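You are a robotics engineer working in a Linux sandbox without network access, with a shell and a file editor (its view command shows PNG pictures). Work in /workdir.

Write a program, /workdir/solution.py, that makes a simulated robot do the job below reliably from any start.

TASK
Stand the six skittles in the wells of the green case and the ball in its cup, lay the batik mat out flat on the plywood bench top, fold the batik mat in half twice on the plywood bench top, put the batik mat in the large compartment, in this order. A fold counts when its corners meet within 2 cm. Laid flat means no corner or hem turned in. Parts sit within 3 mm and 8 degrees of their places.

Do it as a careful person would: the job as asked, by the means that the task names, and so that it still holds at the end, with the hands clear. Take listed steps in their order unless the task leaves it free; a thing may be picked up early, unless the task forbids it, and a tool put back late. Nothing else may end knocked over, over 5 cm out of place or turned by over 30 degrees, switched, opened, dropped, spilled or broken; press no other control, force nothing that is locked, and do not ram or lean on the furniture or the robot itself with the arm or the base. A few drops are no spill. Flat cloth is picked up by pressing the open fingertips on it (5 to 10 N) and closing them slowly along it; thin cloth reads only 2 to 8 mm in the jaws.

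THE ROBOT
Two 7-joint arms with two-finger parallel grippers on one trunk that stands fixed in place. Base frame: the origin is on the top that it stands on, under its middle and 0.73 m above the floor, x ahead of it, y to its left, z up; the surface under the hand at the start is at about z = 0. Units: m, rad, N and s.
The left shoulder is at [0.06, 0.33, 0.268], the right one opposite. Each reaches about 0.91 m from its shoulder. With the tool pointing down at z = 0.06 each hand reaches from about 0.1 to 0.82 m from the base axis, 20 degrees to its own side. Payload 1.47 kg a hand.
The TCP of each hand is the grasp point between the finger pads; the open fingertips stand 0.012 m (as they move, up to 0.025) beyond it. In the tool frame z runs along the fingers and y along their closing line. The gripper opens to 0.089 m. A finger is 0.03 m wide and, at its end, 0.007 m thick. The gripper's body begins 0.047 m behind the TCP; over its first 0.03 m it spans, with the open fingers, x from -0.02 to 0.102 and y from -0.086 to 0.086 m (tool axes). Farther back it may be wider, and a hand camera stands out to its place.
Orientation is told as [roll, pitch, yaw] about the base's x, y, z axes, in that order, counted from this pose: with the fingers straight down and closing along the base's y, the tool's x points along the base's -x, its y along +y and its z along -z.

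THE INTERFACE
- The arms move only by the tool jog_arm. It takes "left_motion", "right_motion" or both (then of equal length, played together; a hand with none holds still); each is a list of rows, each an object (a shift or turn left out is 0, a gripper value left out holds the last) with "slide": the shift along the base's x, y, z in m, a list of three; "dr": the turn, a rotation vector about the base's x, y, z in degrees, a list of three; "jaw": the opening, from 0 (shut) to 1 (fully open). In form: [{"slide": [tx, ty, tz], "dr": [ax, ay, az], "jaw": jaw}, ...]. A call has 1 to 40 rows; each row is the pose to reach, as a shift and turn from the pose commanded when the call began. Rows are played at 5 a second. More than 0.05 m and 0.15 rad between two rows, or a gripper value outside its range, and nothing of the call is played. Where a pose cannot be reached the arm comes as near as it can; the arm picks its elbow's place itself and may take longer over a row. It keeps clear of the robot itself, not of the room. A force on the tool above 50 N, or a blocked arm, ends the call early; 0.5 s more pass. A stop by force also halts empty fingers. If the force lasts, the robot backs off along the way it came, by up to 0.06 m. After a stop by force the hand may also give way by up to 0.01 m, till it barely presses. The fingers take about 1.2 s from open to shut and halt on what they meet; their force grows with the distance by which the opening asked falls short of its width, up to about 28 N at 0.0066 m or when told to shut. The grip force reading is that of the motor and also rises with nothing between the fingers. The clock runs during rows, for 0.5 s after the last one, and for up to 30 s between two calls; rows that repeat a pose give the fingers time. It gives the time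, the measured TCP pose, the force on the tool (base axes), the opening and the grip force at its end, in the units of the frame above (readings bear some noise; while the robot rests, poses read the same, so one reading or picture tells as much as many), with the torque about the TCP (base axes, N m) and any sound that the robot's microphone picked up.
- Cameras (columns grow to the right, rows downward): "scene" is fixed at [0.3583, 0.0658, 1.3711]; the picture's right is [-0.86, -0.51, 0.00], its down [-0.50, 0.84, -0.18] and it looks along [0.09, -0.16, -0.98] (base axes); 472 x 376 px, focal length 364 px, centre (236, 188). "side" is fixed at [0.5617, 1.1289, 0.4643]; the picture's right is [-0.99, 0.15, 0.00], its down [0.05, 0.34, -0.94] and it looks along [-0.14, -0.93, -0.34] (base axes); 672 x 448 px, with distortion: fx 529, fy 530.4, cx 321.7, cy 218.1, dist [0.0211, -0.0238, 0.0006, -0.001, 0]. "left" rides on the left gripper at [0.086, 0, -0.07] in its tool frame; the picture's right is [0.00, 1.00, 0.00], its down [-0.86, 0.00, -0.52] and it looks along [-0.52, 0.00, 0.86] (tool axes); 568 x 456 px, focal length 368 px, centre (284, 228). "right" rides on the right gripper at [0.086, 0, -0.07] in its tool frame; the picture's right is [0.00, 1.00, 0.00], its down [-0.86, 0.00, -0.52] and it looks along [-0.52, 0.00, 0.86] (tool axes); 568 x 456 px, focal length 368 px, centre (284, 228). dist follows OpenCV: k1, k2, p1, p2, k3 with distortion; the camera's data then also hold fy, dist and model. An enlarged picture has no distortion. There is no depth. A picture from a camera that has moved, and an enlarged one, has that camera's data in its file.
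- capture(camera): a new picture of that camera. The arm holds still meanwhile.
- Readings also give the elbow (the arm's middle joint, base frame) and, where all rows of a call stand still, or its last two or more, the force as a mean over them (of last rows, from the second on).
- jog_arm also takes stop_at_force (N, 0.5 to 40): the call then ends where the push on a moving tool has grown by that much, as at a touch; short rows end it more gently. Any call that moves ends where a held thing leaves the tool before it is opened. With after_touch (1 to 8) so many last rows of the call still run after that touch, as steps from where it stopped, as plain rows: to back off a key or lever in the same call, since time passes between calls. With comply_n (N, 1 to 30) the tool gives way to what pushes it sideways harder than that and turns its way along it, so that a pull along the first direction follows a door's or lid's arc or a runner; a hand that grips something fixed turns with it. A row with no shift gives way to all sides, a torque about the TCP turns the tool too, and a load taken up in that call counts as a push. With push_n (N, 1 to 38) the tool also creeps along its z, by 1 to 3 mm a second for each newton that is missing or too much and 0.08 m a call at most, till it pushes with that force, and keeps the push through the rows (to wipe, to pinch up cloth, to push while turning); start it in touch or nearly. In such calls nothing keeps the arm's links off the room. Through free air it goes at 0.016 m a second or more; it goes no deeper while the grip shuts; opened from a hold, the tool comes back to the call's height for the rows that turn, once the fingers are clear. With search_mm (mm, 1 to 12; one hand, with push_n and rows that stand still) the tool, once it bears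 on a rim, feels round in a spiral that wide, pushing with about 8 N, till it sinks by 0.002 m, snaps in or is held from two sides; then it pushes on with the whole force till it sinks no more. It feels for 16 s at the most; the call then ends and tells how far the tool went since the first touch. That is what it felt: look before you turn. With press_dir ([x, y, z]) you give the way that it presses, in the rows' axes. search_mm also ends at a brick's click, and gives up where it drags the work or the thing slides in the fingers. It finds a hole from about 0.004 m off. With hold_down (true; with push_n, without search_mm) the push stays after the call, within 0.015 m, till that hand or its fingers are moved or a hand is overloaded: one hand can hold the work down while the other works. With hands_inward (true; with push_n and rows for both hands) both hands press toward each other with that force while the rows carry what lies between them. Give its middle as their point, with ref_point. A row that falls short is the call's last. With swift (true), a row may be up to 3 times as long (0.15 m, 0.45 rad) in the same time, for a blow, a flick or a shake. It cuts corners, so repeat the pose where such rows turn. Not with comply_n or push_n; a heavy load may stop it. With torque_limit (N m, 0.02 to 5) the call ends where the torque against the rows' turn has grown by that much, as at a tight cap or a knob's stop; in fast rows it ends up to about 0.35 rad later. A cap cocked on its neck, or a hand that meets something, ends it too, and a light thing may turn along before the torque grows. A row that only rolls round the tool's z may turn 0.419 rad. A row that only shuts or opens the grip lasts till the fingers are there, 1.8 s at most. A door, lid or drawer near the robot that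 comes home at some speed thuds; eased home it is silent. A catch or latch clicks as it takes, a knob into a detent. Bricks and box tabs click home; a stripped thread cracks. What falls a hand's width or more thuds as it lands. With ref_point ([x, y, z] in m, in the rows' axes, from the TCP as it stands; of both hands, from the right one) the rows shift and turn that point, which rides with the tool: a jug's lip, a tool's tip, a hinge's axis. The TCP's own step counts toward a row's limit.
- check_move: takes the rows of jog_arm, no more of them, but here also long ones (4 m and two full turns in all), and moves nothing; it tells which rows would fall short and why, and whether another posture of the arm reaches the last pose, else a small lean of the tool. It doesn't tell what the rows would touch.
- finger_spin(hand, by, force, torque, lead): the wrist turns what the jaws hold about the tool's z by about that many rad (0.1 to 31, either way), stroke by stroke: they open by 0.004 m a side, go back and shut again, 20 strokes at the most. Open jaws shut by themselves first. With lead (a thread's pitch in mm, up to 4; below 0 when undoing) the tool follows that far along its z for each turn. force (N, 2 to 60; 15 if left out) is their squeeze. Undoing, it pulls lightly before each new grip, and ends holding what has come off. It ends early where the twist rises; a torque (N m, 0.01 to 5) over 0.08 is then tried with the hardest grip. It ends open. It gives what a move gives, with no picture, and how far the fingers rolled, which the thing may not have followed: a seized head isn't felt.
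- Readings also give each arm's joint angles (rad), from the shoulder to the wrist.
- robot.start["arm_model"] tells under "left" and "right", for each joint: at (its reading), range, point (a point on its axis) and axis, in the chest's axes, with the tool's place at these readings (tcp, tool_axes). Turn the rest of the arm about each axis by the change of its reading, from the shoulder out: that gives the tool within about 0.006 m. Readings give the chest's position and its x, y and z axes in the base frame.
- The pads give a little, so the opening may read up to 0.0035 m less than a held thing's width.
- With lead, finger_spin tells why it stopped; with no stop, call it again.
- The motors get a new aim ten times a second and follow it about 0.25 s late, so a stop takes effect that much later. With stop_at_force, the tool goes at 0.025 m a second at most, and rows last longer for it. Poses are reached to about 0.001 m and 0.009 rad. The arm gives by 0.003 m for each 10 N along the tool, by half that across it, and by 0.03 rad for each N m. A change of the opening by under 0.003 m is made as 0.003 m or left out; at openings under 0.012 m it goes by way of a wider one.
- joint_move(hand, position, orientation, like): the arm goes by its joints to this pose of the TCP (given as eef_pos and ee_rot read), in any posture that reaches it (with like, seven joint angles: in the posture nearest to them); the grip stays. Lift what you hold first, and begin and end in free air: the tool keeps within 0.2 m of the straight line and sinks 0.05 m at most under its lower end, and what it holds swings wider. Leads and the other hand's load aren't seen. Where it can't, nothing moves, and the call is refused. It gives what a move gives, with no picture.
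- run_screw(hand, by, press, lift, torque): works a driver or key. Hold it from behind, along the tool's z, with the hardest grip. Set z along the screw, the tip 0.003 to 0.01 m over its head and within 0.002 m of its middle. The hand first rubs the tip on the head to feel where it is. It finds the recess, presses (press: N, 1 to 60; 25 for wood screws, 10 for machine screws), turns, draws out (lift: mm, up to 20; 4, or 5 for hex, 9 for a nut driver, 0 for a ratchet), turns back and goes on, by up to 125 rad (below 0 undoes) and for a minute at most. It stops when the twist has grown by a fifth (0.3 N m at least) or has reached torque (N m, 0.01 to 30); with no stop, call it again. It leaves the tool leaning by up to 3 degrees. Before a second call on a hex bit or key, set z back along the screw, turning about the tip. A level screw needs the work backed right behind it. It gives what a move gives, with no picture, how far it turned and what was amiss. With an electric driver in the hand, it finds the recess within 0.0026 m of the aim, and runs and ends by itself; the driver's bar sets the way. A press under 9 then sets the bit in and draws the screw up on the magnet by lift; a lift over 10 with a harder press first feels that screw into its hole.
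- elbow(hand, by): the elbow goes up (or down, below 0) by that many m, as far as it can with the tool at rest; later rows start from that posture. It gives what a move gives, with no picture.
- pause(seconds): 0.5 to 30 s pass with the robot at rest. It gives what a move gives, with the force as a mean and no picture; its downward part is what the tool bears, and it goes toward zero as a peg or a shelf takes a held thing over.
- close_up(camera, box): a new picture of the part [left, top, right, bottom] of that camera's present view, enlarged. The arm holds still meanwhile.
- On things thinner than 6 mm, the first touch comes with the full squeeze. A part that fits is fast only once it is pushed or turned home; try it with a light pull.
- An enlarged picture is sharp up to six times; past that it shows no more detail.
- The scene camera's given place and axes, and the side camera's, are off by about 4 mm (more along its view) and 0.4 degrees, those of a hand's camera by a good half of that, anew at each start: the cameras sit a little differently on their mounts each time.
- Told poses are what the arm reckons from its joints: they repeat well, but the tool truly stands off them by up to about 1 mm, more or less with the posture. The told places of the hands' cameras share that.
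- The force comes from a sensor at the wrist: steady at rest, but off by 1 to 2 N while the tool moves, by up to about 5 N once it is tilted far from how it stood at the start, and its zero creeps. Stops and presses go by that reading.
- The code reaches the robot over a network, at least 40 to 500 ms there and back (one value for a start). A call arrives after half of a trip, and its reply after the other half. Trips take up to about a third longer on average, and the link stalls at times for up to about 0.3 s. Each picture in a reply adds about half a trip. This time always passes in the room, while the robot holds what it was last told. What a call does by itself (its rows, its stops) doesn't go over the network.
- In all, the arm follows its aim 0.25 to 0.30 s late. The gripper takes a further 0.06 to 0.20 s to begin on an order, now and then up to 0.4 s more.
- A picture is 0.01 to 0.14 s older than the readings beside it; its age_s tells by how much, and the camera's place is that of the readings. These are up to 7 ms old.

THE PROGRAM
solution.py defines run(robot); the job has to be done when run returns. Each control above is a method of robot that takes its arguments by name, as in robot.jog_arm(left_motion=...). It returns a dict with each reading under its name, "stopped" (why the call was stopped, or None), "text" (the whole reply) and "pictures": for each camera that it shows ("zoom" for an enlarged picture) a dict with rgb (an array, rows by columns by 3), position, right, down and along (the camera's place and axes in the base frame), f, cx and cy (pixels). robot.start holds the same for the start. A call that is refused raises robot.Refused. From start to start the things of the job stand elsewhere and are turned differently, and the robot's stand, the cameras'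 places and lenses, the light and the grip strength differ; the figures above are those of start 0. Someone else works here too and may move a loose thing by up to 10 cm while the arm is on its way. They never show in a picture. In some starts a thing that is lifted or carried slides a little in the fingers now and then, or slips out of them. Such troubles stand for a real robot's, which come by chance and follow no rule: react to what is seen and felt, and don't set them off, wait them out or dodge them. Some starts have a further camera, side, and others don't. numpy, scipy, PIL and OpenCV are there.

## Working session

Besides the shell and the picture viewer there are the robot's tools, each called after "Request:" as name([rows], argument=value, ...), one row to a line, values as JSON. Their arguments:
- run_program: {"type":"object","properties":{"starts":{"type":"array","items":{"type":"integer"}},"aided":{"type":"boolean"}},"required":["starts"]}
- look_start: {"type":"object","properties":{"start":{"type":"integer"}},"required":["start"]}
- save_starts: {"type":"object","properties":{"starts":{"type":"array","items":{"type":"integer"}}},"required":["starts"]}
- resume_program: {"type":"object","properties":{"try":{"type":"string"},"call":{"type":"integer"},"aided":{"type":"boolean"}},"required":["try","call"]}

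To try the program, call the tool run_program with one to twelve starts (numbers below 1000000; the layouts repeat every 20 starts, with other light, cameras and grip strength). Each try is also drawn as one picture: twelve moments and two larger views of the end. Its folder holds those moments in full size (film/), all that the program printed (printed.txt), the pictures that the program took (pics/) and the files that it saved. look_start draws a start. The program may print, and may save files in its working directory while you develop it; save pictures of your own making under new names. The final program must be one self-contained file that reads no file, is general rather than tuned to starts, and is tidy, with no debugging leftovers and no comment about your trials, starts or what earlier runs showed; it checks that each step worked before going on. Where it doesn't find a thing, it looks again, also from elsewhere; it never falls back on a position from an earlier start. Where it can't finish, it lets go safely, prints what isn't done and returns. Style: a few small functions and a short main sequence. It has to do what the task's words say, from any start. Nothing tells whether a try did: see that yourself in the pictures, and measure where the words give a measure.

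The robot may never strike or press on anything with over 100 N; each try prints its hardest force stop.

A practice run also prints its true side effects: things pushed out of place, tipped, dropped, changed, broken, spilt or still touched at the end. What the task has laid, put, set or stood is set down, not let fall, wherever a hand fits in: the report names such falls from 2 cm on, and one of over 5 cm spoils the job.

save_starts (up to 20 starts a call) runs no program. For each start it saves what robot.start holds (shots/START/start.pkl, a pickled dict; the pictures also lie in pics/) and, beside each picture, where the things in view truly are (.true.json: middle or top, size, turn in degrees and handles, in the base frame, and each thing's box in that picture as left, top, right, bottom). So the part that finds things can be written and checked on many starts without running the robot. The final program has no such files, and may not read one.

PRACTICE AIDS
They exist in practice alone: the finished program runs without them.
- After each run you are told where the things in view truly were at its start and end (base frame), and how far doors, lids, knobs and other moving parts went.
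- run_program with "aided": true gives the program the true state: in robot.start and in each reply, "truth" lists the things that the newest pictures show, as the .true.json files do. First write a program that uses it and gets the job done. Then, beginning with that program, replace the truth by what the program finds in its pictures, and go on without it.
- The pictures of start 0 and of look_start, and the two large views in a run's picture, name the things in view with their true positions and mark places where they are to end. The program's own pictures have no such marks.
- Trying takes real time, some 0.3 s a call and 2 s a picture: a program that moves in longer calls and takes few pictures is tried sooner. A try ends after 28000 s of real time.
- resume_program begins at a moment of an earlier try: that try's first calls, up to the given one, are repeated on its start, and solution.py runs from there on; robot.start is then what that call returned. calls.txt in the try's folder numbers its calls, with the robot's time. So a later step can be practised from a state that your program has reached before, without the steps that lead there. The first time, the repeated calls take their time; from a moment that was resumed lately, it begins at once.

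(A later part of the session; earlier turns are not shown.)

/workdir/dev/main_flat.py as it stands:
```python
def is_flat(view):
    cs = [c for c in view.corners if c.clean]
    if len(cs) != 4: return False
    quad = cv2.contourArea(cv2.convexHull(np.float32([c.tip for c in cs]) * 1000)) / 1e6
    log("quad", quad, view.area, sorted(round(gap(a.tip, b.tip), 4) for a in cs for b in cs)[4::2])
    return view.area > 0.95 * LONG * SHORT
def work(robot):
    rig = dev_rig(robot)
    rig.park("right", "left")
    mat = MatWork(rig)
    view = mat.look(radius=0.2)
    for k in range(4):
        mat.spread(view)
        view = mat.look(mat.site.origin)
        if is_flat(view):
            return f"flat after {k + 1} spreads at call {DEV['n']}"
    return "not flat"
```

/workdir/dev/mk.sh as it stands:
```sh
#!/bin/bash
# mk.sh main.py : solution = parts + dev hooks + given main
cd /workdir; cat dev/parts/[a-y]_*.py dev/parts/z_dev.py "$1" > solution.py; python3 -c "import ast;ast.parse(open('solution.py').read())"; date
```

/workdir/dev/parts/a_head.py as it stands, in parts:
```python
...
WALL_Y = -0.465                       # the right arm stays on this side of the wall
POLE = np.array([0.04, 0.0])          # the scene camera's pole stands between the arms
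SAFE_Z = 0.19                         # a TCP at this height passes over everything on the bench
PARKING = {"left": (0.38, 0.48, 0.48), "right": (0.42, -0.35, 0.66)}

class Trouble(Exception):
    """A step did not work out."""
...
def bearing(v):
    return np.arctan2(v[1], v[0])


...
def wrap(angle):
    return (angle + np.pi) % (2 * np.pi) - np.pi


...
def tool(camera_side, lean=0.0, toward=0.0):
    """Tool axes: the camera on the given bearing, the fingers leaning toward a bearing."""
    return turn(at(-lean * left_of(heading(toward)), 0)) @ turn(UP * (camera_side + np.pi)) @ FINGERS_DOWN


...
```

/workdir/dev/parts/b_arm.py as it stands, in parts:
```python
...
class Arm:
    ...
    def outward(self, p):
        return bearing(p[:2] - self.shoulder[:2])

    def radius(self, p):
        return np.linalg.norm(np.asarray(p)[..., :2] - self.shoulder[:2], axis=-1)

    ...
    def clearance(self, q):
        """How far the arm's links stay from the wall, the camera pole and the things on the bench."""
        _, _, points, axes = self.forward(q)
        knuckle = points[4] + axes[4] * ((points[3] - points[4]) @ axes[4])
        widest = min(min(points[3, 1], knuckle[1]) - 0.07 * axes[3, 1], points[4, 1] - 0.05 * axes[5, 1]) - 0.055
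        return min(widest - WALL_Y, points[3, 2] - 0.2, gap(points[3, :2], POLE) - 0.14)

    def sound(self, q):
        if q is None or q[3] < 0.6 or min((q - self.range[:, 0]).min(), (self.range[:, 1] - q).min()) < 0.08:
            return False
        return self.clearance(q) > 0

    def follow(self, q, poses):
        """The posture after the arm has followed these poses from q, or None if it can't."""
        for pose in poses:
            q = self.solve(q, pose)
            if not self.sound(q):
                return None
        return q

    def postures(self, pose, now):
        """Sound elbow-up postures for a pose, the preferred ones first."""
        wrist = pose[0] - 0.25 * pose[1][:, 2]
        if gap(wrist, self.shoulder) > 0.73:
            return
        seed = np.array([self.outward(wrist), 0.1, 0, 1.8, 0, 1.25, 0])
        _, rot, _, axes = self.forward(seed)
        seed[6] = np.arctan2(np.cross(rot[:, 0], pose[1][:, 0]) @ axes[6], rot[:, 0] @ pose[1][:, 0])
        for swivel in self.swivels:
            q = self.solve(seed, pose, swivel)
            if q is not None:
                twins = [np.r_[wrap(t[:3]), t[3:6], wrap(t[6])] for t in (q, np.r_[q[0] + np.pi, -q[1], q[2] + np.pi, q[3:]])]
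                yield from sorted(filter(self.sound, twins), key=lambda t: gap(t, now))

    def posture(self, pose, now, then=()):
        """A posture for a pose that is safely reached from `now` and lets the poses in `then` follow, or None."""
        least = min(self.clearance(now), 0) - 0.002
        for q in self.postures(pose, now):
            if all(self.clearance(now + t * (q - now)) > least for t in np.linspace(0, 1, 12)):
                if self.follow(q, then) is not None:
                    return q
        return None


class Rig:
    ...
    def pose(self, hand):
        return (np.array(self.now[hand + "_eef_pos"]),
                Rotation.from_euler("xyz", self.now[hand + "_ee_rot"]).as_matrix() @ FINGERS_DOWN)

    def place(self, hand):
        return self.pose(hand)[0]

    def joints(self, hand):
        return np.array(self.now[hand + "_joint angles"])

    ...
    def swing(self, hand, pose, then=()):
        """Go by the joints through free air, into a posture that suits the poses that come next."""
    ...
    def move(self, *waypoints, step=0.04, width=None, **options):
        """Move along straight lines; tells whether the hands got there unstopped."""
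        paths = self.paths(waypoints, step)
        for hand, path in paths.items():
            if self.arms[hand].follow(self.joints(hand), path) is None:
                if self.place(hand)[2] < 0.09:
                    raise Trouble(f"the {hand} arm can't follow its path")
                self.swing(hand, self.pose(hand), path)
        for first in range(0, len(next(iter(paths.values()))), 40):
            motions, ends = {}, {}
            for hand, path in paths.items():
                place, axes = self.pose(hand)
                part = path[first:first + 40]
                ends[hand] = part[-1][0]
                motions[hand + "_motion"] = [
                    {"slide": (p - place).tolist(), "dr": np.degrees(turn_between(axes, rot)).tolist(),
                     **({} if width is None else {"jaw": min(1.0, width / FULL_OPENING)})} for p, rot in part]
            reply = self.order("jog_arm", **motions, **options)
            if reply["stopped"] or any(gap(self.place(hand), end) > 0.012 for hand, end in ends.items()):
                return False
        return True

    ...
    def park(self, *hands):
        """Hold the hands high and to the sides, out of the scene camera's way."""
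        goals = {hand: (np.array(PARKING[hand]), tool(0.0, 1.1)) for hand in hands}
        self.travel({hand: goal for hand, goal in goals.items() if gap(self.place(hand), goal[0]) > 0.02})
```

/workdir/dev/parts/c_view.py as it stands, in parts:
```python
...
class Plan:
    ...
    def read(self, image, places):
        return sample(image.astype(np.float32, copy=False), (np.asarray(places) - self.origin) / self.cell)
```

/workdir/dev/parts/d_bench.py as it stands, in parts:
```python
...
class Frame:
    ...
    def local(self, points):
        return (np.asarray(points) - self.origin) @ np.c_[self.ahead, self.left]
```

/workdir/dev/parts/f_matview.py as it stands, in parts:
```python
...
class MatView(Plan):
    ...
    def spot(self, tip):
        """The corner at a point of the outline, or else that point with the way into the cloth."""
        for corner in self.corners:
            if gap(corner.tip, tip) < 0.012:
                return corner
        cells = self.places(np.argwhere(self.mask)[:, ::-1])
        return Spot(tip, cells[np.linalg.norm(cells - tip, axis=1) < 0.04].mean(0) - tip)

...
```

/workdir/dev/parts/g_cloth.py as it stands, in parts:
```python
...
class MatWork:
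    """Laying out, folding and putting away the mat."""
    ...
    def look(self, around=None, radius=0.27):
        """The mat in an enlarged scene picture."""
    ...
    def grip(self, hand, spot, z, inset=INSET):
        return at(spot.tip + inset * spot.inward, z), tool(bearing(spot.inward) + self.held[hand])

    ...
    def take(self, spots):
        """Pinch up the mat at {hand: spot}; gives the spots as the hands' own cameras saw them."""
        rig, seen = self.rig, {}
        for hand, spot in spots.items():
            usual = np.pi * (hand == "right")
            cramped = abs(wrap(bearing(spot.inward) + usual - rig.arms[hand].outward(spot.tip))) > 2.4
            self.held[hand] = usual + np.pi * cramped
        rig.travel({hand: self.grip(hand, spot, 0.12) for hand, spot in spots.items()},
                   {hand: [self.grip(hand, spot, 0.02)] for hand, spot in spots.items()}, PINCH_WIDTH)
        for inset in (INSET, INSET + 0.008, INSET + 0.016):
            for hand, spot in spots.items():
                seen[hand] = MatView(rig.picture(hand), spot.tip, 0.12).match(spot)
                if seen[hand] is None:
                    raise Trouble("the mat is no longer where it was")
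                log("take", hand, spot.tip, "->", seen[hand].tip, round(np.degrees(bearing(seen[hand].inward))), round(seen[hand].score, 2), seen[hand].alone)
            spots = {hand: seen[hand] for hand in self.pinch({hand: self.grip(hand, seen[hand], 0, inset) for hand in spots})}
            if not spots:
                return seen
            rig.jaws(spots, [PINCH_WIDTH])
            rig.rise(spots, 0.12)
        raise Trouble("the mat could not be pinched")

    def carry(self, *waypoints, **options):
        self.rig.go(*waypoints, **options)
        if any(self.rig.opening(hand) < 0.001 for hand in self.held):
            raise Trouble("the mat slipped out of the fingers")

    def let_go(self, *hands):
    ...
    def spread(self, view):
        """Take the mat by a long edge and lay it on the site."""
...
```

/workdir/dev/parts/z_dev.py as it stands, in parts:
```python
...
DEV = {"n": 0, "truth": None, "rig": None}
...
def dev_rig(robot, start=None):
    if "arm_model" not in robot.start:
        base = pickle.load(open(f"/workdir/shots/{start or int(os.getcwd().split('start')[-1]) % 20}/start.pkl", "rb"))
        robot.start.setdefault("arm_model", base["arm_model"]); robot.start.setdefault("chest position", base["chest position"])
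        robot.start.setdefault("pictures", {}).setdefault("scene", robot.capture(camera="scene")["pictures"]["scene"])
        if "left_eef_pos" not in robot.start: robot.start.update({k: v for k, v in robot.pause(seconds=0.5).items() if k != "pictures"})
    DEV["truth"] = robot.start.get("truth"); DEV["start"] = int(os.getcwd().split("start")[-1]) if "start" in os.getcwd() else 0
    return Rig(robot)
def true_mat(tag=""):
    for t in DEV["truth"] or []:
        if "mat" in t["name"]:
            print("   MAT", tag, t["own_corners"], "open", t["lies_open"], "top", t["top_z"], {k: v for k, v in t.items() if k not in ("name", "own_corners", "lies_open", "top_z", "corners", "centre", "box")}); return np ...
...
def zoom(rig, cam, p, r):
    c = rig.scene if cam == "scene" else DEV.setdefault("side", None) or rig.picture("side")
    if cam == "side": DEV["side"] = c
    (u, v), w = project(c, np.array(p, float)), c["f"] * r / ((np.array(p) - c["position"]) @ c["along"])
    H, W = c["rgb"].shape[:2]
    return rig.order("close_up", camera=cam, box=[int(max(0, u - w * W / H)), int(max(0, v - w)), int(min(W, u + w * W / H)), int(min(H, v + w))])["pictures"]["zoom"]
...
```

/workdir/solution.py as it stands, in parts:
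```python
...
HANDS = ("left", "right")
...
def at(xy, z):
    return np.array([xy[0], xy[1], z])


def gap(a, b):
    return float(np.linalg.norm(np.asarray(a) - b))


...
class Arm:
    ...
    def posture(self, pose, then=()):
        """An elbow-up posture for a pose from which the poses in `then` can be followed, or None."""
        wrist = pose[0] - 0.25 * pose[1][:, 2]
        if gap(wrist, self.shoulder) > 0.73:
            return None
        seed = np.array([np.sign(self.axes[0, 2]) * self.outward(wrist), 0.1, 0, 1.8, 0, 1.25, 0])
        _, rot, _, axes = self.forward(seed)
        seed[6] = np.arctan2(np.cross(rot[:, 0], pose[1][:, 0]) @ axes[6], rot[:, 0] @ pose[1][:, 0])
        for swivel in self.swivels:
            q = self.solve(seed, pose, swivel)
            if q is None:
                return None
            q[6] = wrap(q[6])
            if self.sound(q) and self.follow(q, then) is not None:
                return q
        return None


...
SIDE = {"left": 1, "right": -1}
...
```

View /workdir/dev/m1.png

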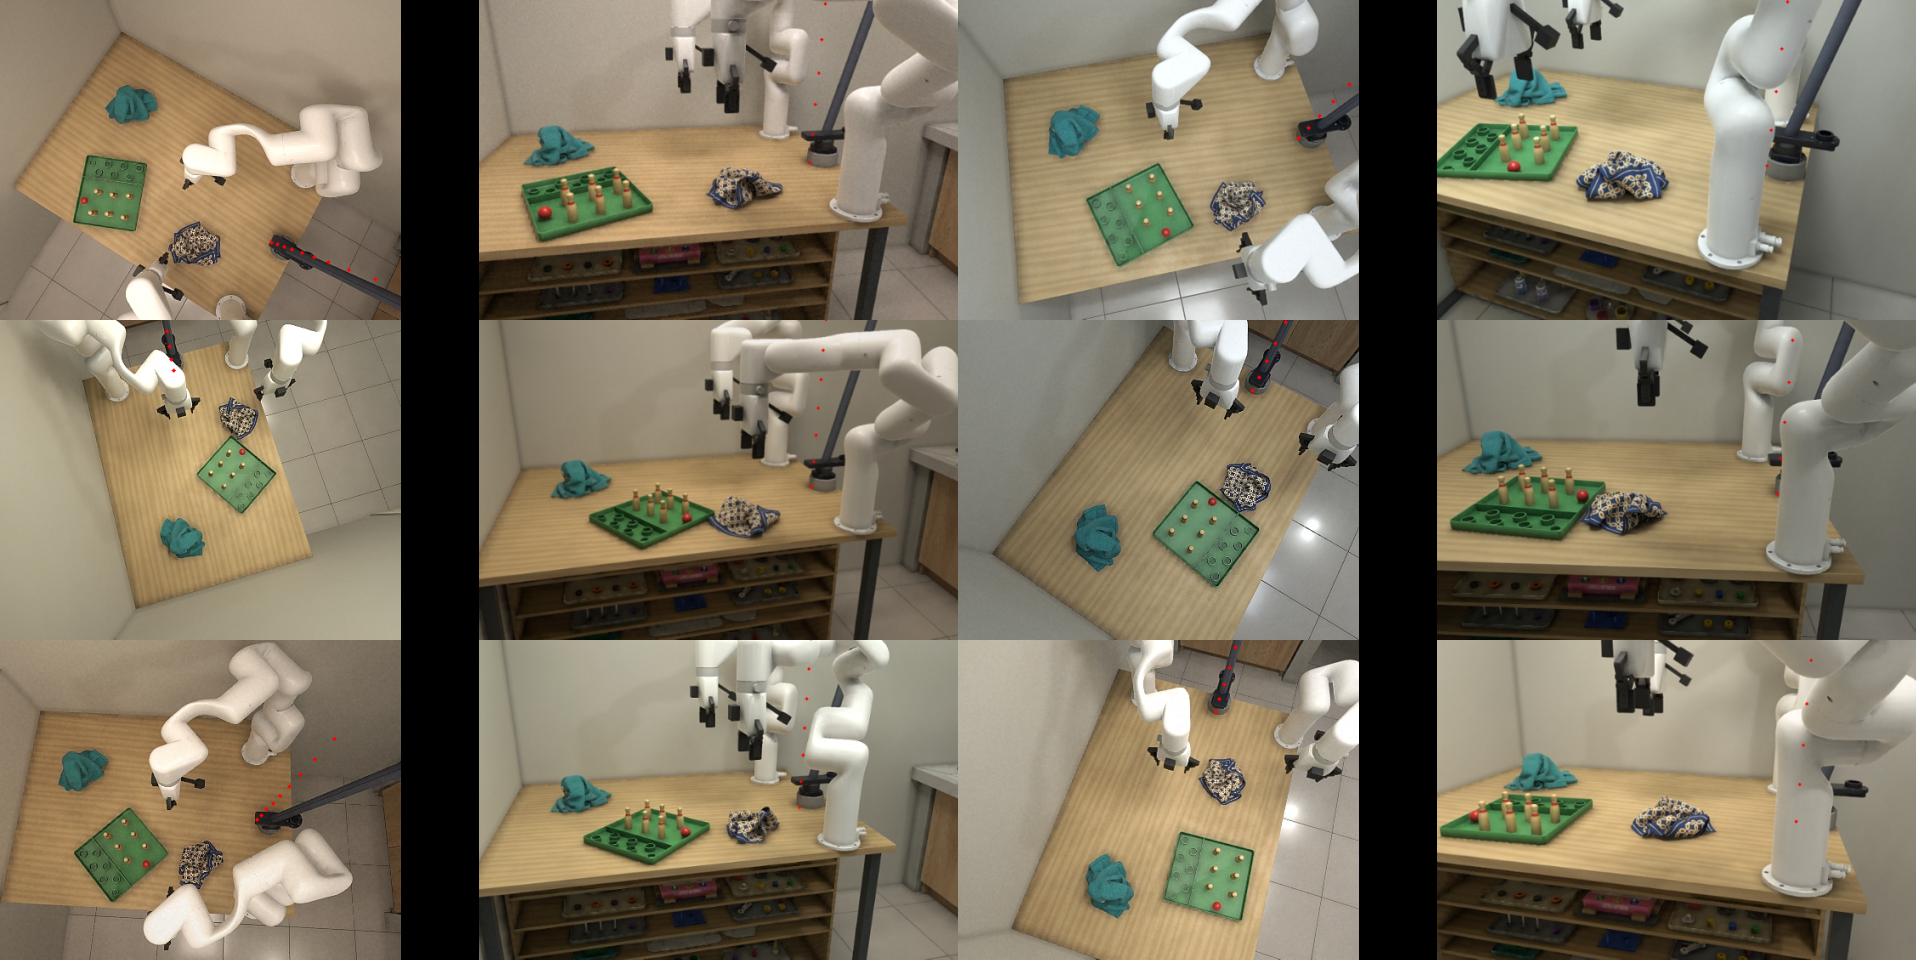

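```bash
cd /workdir/dev; python3 - <<'E'
p='parts/a_head.py'; s=open(p).read()
s=s.replace("POLE = np.array([0.04, 0.0])          # the scene camera's pole stands between the arms","POLE = np.array([-0.1, 0.0])          # the pole between the arms, at the height of the elbows")
s=s.replace('"right": (0.42, -0.35, 0.66)','"right": (0.5, -0.35, 0.64)')
open(p,'w').write(s)
p='parts/b_arm.py'; s=open(p).read()
s=s.replace("the camera pole","the pole")
s=s.replace('''    def radius(self''','''    def twist(self, p, camera_side):
        """How far the wrist is turned from the middle of its range with the camera on this bearing."""
        return wrap(camera_side - self.outward(p) - self.swivels[0])

    def radius(self''')
open(p,'w').write(s)
p='parts/g_cloth.py'; s=open(p).read()
s=s.replace('''            usual = np.pi * (hand == "right")
            cramped = abs(wrap(bearing(spot.inward) + usual - rig.arms[hand].outward(spot.tip))) > 2.4
            self.held[hand] = usual + np.pi * cramped
''','''            self.held[hand] = np.pi * (abs(rig.arms[hand].twist(spot.tip, bearing(spot.inward))) > 2.6)
''')
s=s.replace("{hand: [self.grip(hand, spot, 0.02)] for hand","{hand: [self.grip(hand, spot, z) for z in (0.02, 0.1, SAFE_Z)] for hand")
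open(p,'w').write(s)
E
python3 dry1.py
```

```text
0 lay the right hand can't reach [ 0.53 -0.24  0.27] [-1.  -0.   1.2  1.9  0.   1.2 -2.6] [ 0.6 -0.4 -0.   2.3 -0.   1.2 -1.3] [ 0.44 -0.06] 25
1 ok [ 0.41 -0.11] 60 t 131 calls 64 swings 15 worst 0.025 cpu 1.0
2 lay the right hand can't reach [ 0.53 -0.24  0.27] [-1.5 -0.2  1.6  1.9  0.3  1.3 -2.9] [ 0.5 -0.5  0.2  2.4  0.1  1.2 -1.2] [ 0.43 -0.06] 30
3 ok [ 0.42 -0.08] 25 t 126 calls 63 swings 15 worst 0.016 cpu 1.1
4 ok [ 0.4  -0.08] 25 t 135 calls 66 swings 17 worst 0.02 cpu 1.2
5 ok [ 0.42 -0.07] 30 t 131 calls 64 swings 16 worst 0.012 cpu 1.2
6 ok [ 0.4  -0.09] 30 t 142 calls 65 swings 17 worst 0.008 cpu 1.2
7 ok [ 0.42 -0.07] 30 t 129 calls 63 swings 15 worst 0.002 cpu 1.3
8 lay diag the right hand can't reach [ 0.55 -0.28  0.27] [-0.7  0.1  0.9  1.9 -0.1  1.2 -2.7] [ 0.7 -0.6 -0.1  2.4 -0.   1.3 -1.2] [ 0.43 -0.07] 30
9 ok [ 0.41 -0.06] 25 t 145 calls 68 swings 19 worst 0.002 cpu 1.2
10 lay diag the right hand can't reach [ 0.49 -0.33  0.27] [-0.8 -0.2  0.7  2.1  0.1  1.2 -2.9] [ 0.8 -0.5  0.   2.4  0.   1.3 -1.1] [ 0.39 -0.11] 25
11 ok [ 0.41 -0.06] 25 t 141 calls 66 swings 18 worst 0.002 cpu 1.2
12 lay the right hand can't reach [ 0.53 -0.24  0.27] [-1.5 -0.2  1.6  1.9  0.3  1.3 -2.9] [ 0.5 -0.5  0.2  2.4  0.1  1.2 -1.2] [ 0.43 -0.06] 30
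13 lay diag the right hand can't reach [ 0.58 -0.27  0.27] [-1.9 -0.5  1.7  1.7  0.5  1.4  2.9] [ 0.8 -0.6  0.1  2.4  0.1  1.3 -0.7] [ 0.41 -0.1 ] 45
14 lay the right hand can't reach [ 0.37 -0.34  0.31] [-1.1 -0.9  0.7  2.3  0.5  1.6  2.7] [ 0.7 -0.4  0.5  2.1  0.2  1.3 -0.6] [ 0.4 -0.1] 35
15 ok [ 0.41 -0.05] 25 t 138 calls 65 swings 17 worst 0.006 cpu 1.3
16 stretch2 the right arm can't follow its path [-2.3 -0.1  2.3  2.5  0.1  0.6 -2.2] [ 0.6  0.3  0.1  2.3 -0.1  0.5 -1.8] [ 0.43 -0.07] 35
17 ok [ 0.42 -0.07] 25 t 133 calls 64 swings 15 worst 0.0 cpu 1.1
18 lay the right hand can't reach [ 0.52 -0.26  0.27] [-1.1 -0.1  1.2  2.   0.1  1.2 -2.8] [ 0.6 -0.4  0.1  2.3  0.1  1.2 -1.2] [ 0.42 -0.08] 30
19 ok [ 0.4 -0.1] 35 t 134 calls 64 swings 15 worst 0.008 cpu 1.1
```

```bash
cd /workdir/dev; python3 - <<'E'
p='parts/b_arm.py'; s=open(p).read()
s=s.replace("self.outward(p) - self.swivels[0])","self.outward(p) + self.swivels[0])")
s=s.replace("seed = np.array([self.outward(wrist),","seed = np.array([np.sign(self.axes[0, 2]) * self.outward(wrist),")
open(p,'w').write(s)
p='parts/g_cloth.py'; s=open(p).read()
s=s.replace('''            self.held[hand] = np.pi * (abs(rig.arms[hand].twist(spot.tip, bearing(spot.inward))) > 2.6)
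''','''            usual = np.pi * (hand == "right")
            self.held[hand] = usual + np.pi * (abs(rig.arms[hand].twist(spot.tip, bearing(spot.inward) + usual)) > 2.65)
''')
open(p,'w').write(s)
E
python3 dry1.py
```

```text
0 ok [ 0.44 -0.06] 25 t 138 calls 65 swings 16 worst 0.001 cpu 1.1
1 ok [ 0.41 -0.11] 60 t 135 calls 65 swings 15 worst 0.016 cpu 1.1
2 ok [ 0.43 -0.06] 30 t 138 calls 66 swings 16 worst 0.01 cpu 1.2
3 ok [ 0.42 -0.08] 25 t 132 calls 64 swings 15 worst 0.018 cpu 1.1
4 ok [ 0.4  -0.08] 25 t 139 calls 66 swings 16 worst 0.008 cpu 1.2
5 ok [ 0.42 -0.07] 30 t 130 calls 64 swings 15 worst 0.031 cpu 1.1
6 ok [ 0.4  -0.09] 30 t 140 calls 66 swings 17 worst 0.001 cpu 1.2
7 ok [ 0.42 -0.07] 30 t 132 calls 64 swings 15 worst 0.012 cpu 1.1
8 ok [ 0.43 -0.07] 30 t 134 calls 64 swings 15 worst 0.009 cpu 1.1
9 ok [ 0.41 -0.06] 25 t 137 calls 65 swings 15 worst 0.014 cpu 1.1
10 ok [ 0.39 -0.11] 25 t 138 calls 66 swings 16 worst 0.018 cpu 1.2
11 ok [ 0.41 -0.06] 25 t 133 calls 64 swings 15 worst 0.014 cpu 1.3
12 ok [ 0.43 -0.06] 30 t 136 calls 66 swings 17 worst 0.007 cpu 1.2
13 ok [ 0.41 -0.1 ] 45 t 136 calls 64 swings 15 worst 0.008 cpu 1.2
14 ok [ 0.4 -0.1] 35 t 138 calls 65 swings 16 worst 0.001 cpu 1.2
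15 ok [ 0.41 -0.05] 25 t 128 calls 63 swings 14 worst 0.016 cpu 1.2
16 ok [ 0.43 -0.07] 35 t 138 calls 64 swings 14 worst 0.001 cpu 1.3
17 ok [ 0.42 -0.07] 25 t 136 calls 65 swings 15 worst 0.018 cpu 1.1
18 ok [ 0.42 -0.08] 30 t 138 calls 65 swings 15 worst 0.01 cpu 1.2
19 peakright the right arm can't follow its path [-1.9 -0.1  1.9  2.6  0.3  0.5  0.7] [ 0.9 -0.1  0.3  2.7  0.   0.5  0.3] [ 0.4 -0.1] 35
```

```bash
cd /workdir/dev; python3 - <<'E'
p='parts/b_arm.py'; s=open(p).read()
s=s.replace('''    def sound(self, q):''','''    def sound(self, q, margin=0.0):''').replace("return self.clearance(q) > 0\n","return self.clearance(q) > margin\n")
s=s.replace("def follow(self, q, poses):","def follow(self, q, poses, margin=0.0):").replace("            if not self.sound(q):\n                return None","            if not self.sound(q, margin):\n                return None")
s=s.replace('''            if self.arms[hand].follow(self.joints(hand), path) is None:
                if self.place(hand)[2] < 0.09:
                    raise Trouble(f"the {hand} arm can't follow its path")
                self.swing(hand, self.pose(hand), path)
''','''            low = self.place(hand)[2] < 0.09
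            if self.arms[hand].follow(self.joints(hand), path, -0.01 * low) is None:
                if low:
                    raise Trouble(f"the {hand} arm can't follow its path")
                self.swing(hand, self.pose(hand), path)
''')
s=s.replace('''        for q in self.postures(pose, now):
            if all(self.clearance(now + t * (q - now)) > least for t in np.linspace(0, 1, 12)):
                if self.follow(q, then) is not None:
                    return q
        return None
''','''        safe = [q for q in self.postures(pose, now)
                if all(self.clearance(now + t * (q - now)) > least for t in np.linspace(0, 1, 12))]
        return next((q for margin in (0.02, 0) for q in safe if self.follow(q, then, margin) is not None), None)
''')
open(p,'w').write(s)
E
python3 dry1.py | grep -v " ok "; cat >> main_flat.py <<'E'
def fold1(mat, view, yaw):
    rig, site = mat.rig, mat.site
    cs = [c for c in view.corners if c.clean]
    pick = lambda a, b: max(cs, key=lambda c: site.local(c.tip) @ (a, b))
    src = {h: pick(1, s) for h, s in SIDE.items()}; dst = {h: pick(-1, s) for h, s in SIDE.items()}
    seen = mat.take(src); true_mat("pinched")
    way = []
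    for t in np.linspace(0, 1, 9)[1:]:
        w = {}
        for h in HANDS:
            a = seen[h].tip + INSET * seen[h].inward; b = dst[h].tip + seen[h].tip - src[h].tip + INSET * dst[h].inward
            u = (1 - np.cos(np.pi * t)) / 2 * 0.5 + 0.5 * t
            w[h] = (at(a + (b - a) * u, 0.028 + 0.008 * t + 0.1 * np.sin(np.pi * t)), tool(bearing(seen[h].inward) + mat.held[h] + t * yaw * wrap(bearing(dst[h].inward) - bearing(seen[h].inward))))
        way.append(w)
    mat.carry(*way, step=0.025); true_mat("folded held"); zoom(rig, "side", at(site(-0.1, 0), 0), 0.2)
    mat.let_go(*HANDS); rig.park(*HANDS)
    return mat.look(site(-0.07, 0), 0.23)
def work(robot):
    rig = dev_rig(robot)
    rig.park("right", "left")
    mat = MatWork(rig)
    view = mat.look(radius=0.2)
    for k in range(3):
        mat.spread(view)
        view = mat.look(mat.site.origin)
        if is_flat(view):
            note = f"flat after {k + 1} spreads at call {DEV['n']}"; print(note)
            fold1(mat, view, DEV["start"] % 3 / 2)
            c = true_mat()
            return note + " fold " + str(sorted(round(gap(a, b), 3) for a in c for b in c)[4:8:2])
    return "not flat"
E
./mk.sh dev/main_flat.py
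```

```text
19 peakright the right arm can't follow its path [-1.2 -0.1  1.2  2.6  0.2  0.5  0.8] [ 0.9 -0.1  0.3  2.7  0.   0.5  0.3] [ 0.4 -0.1] 35
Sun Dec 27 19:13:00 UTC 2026
```

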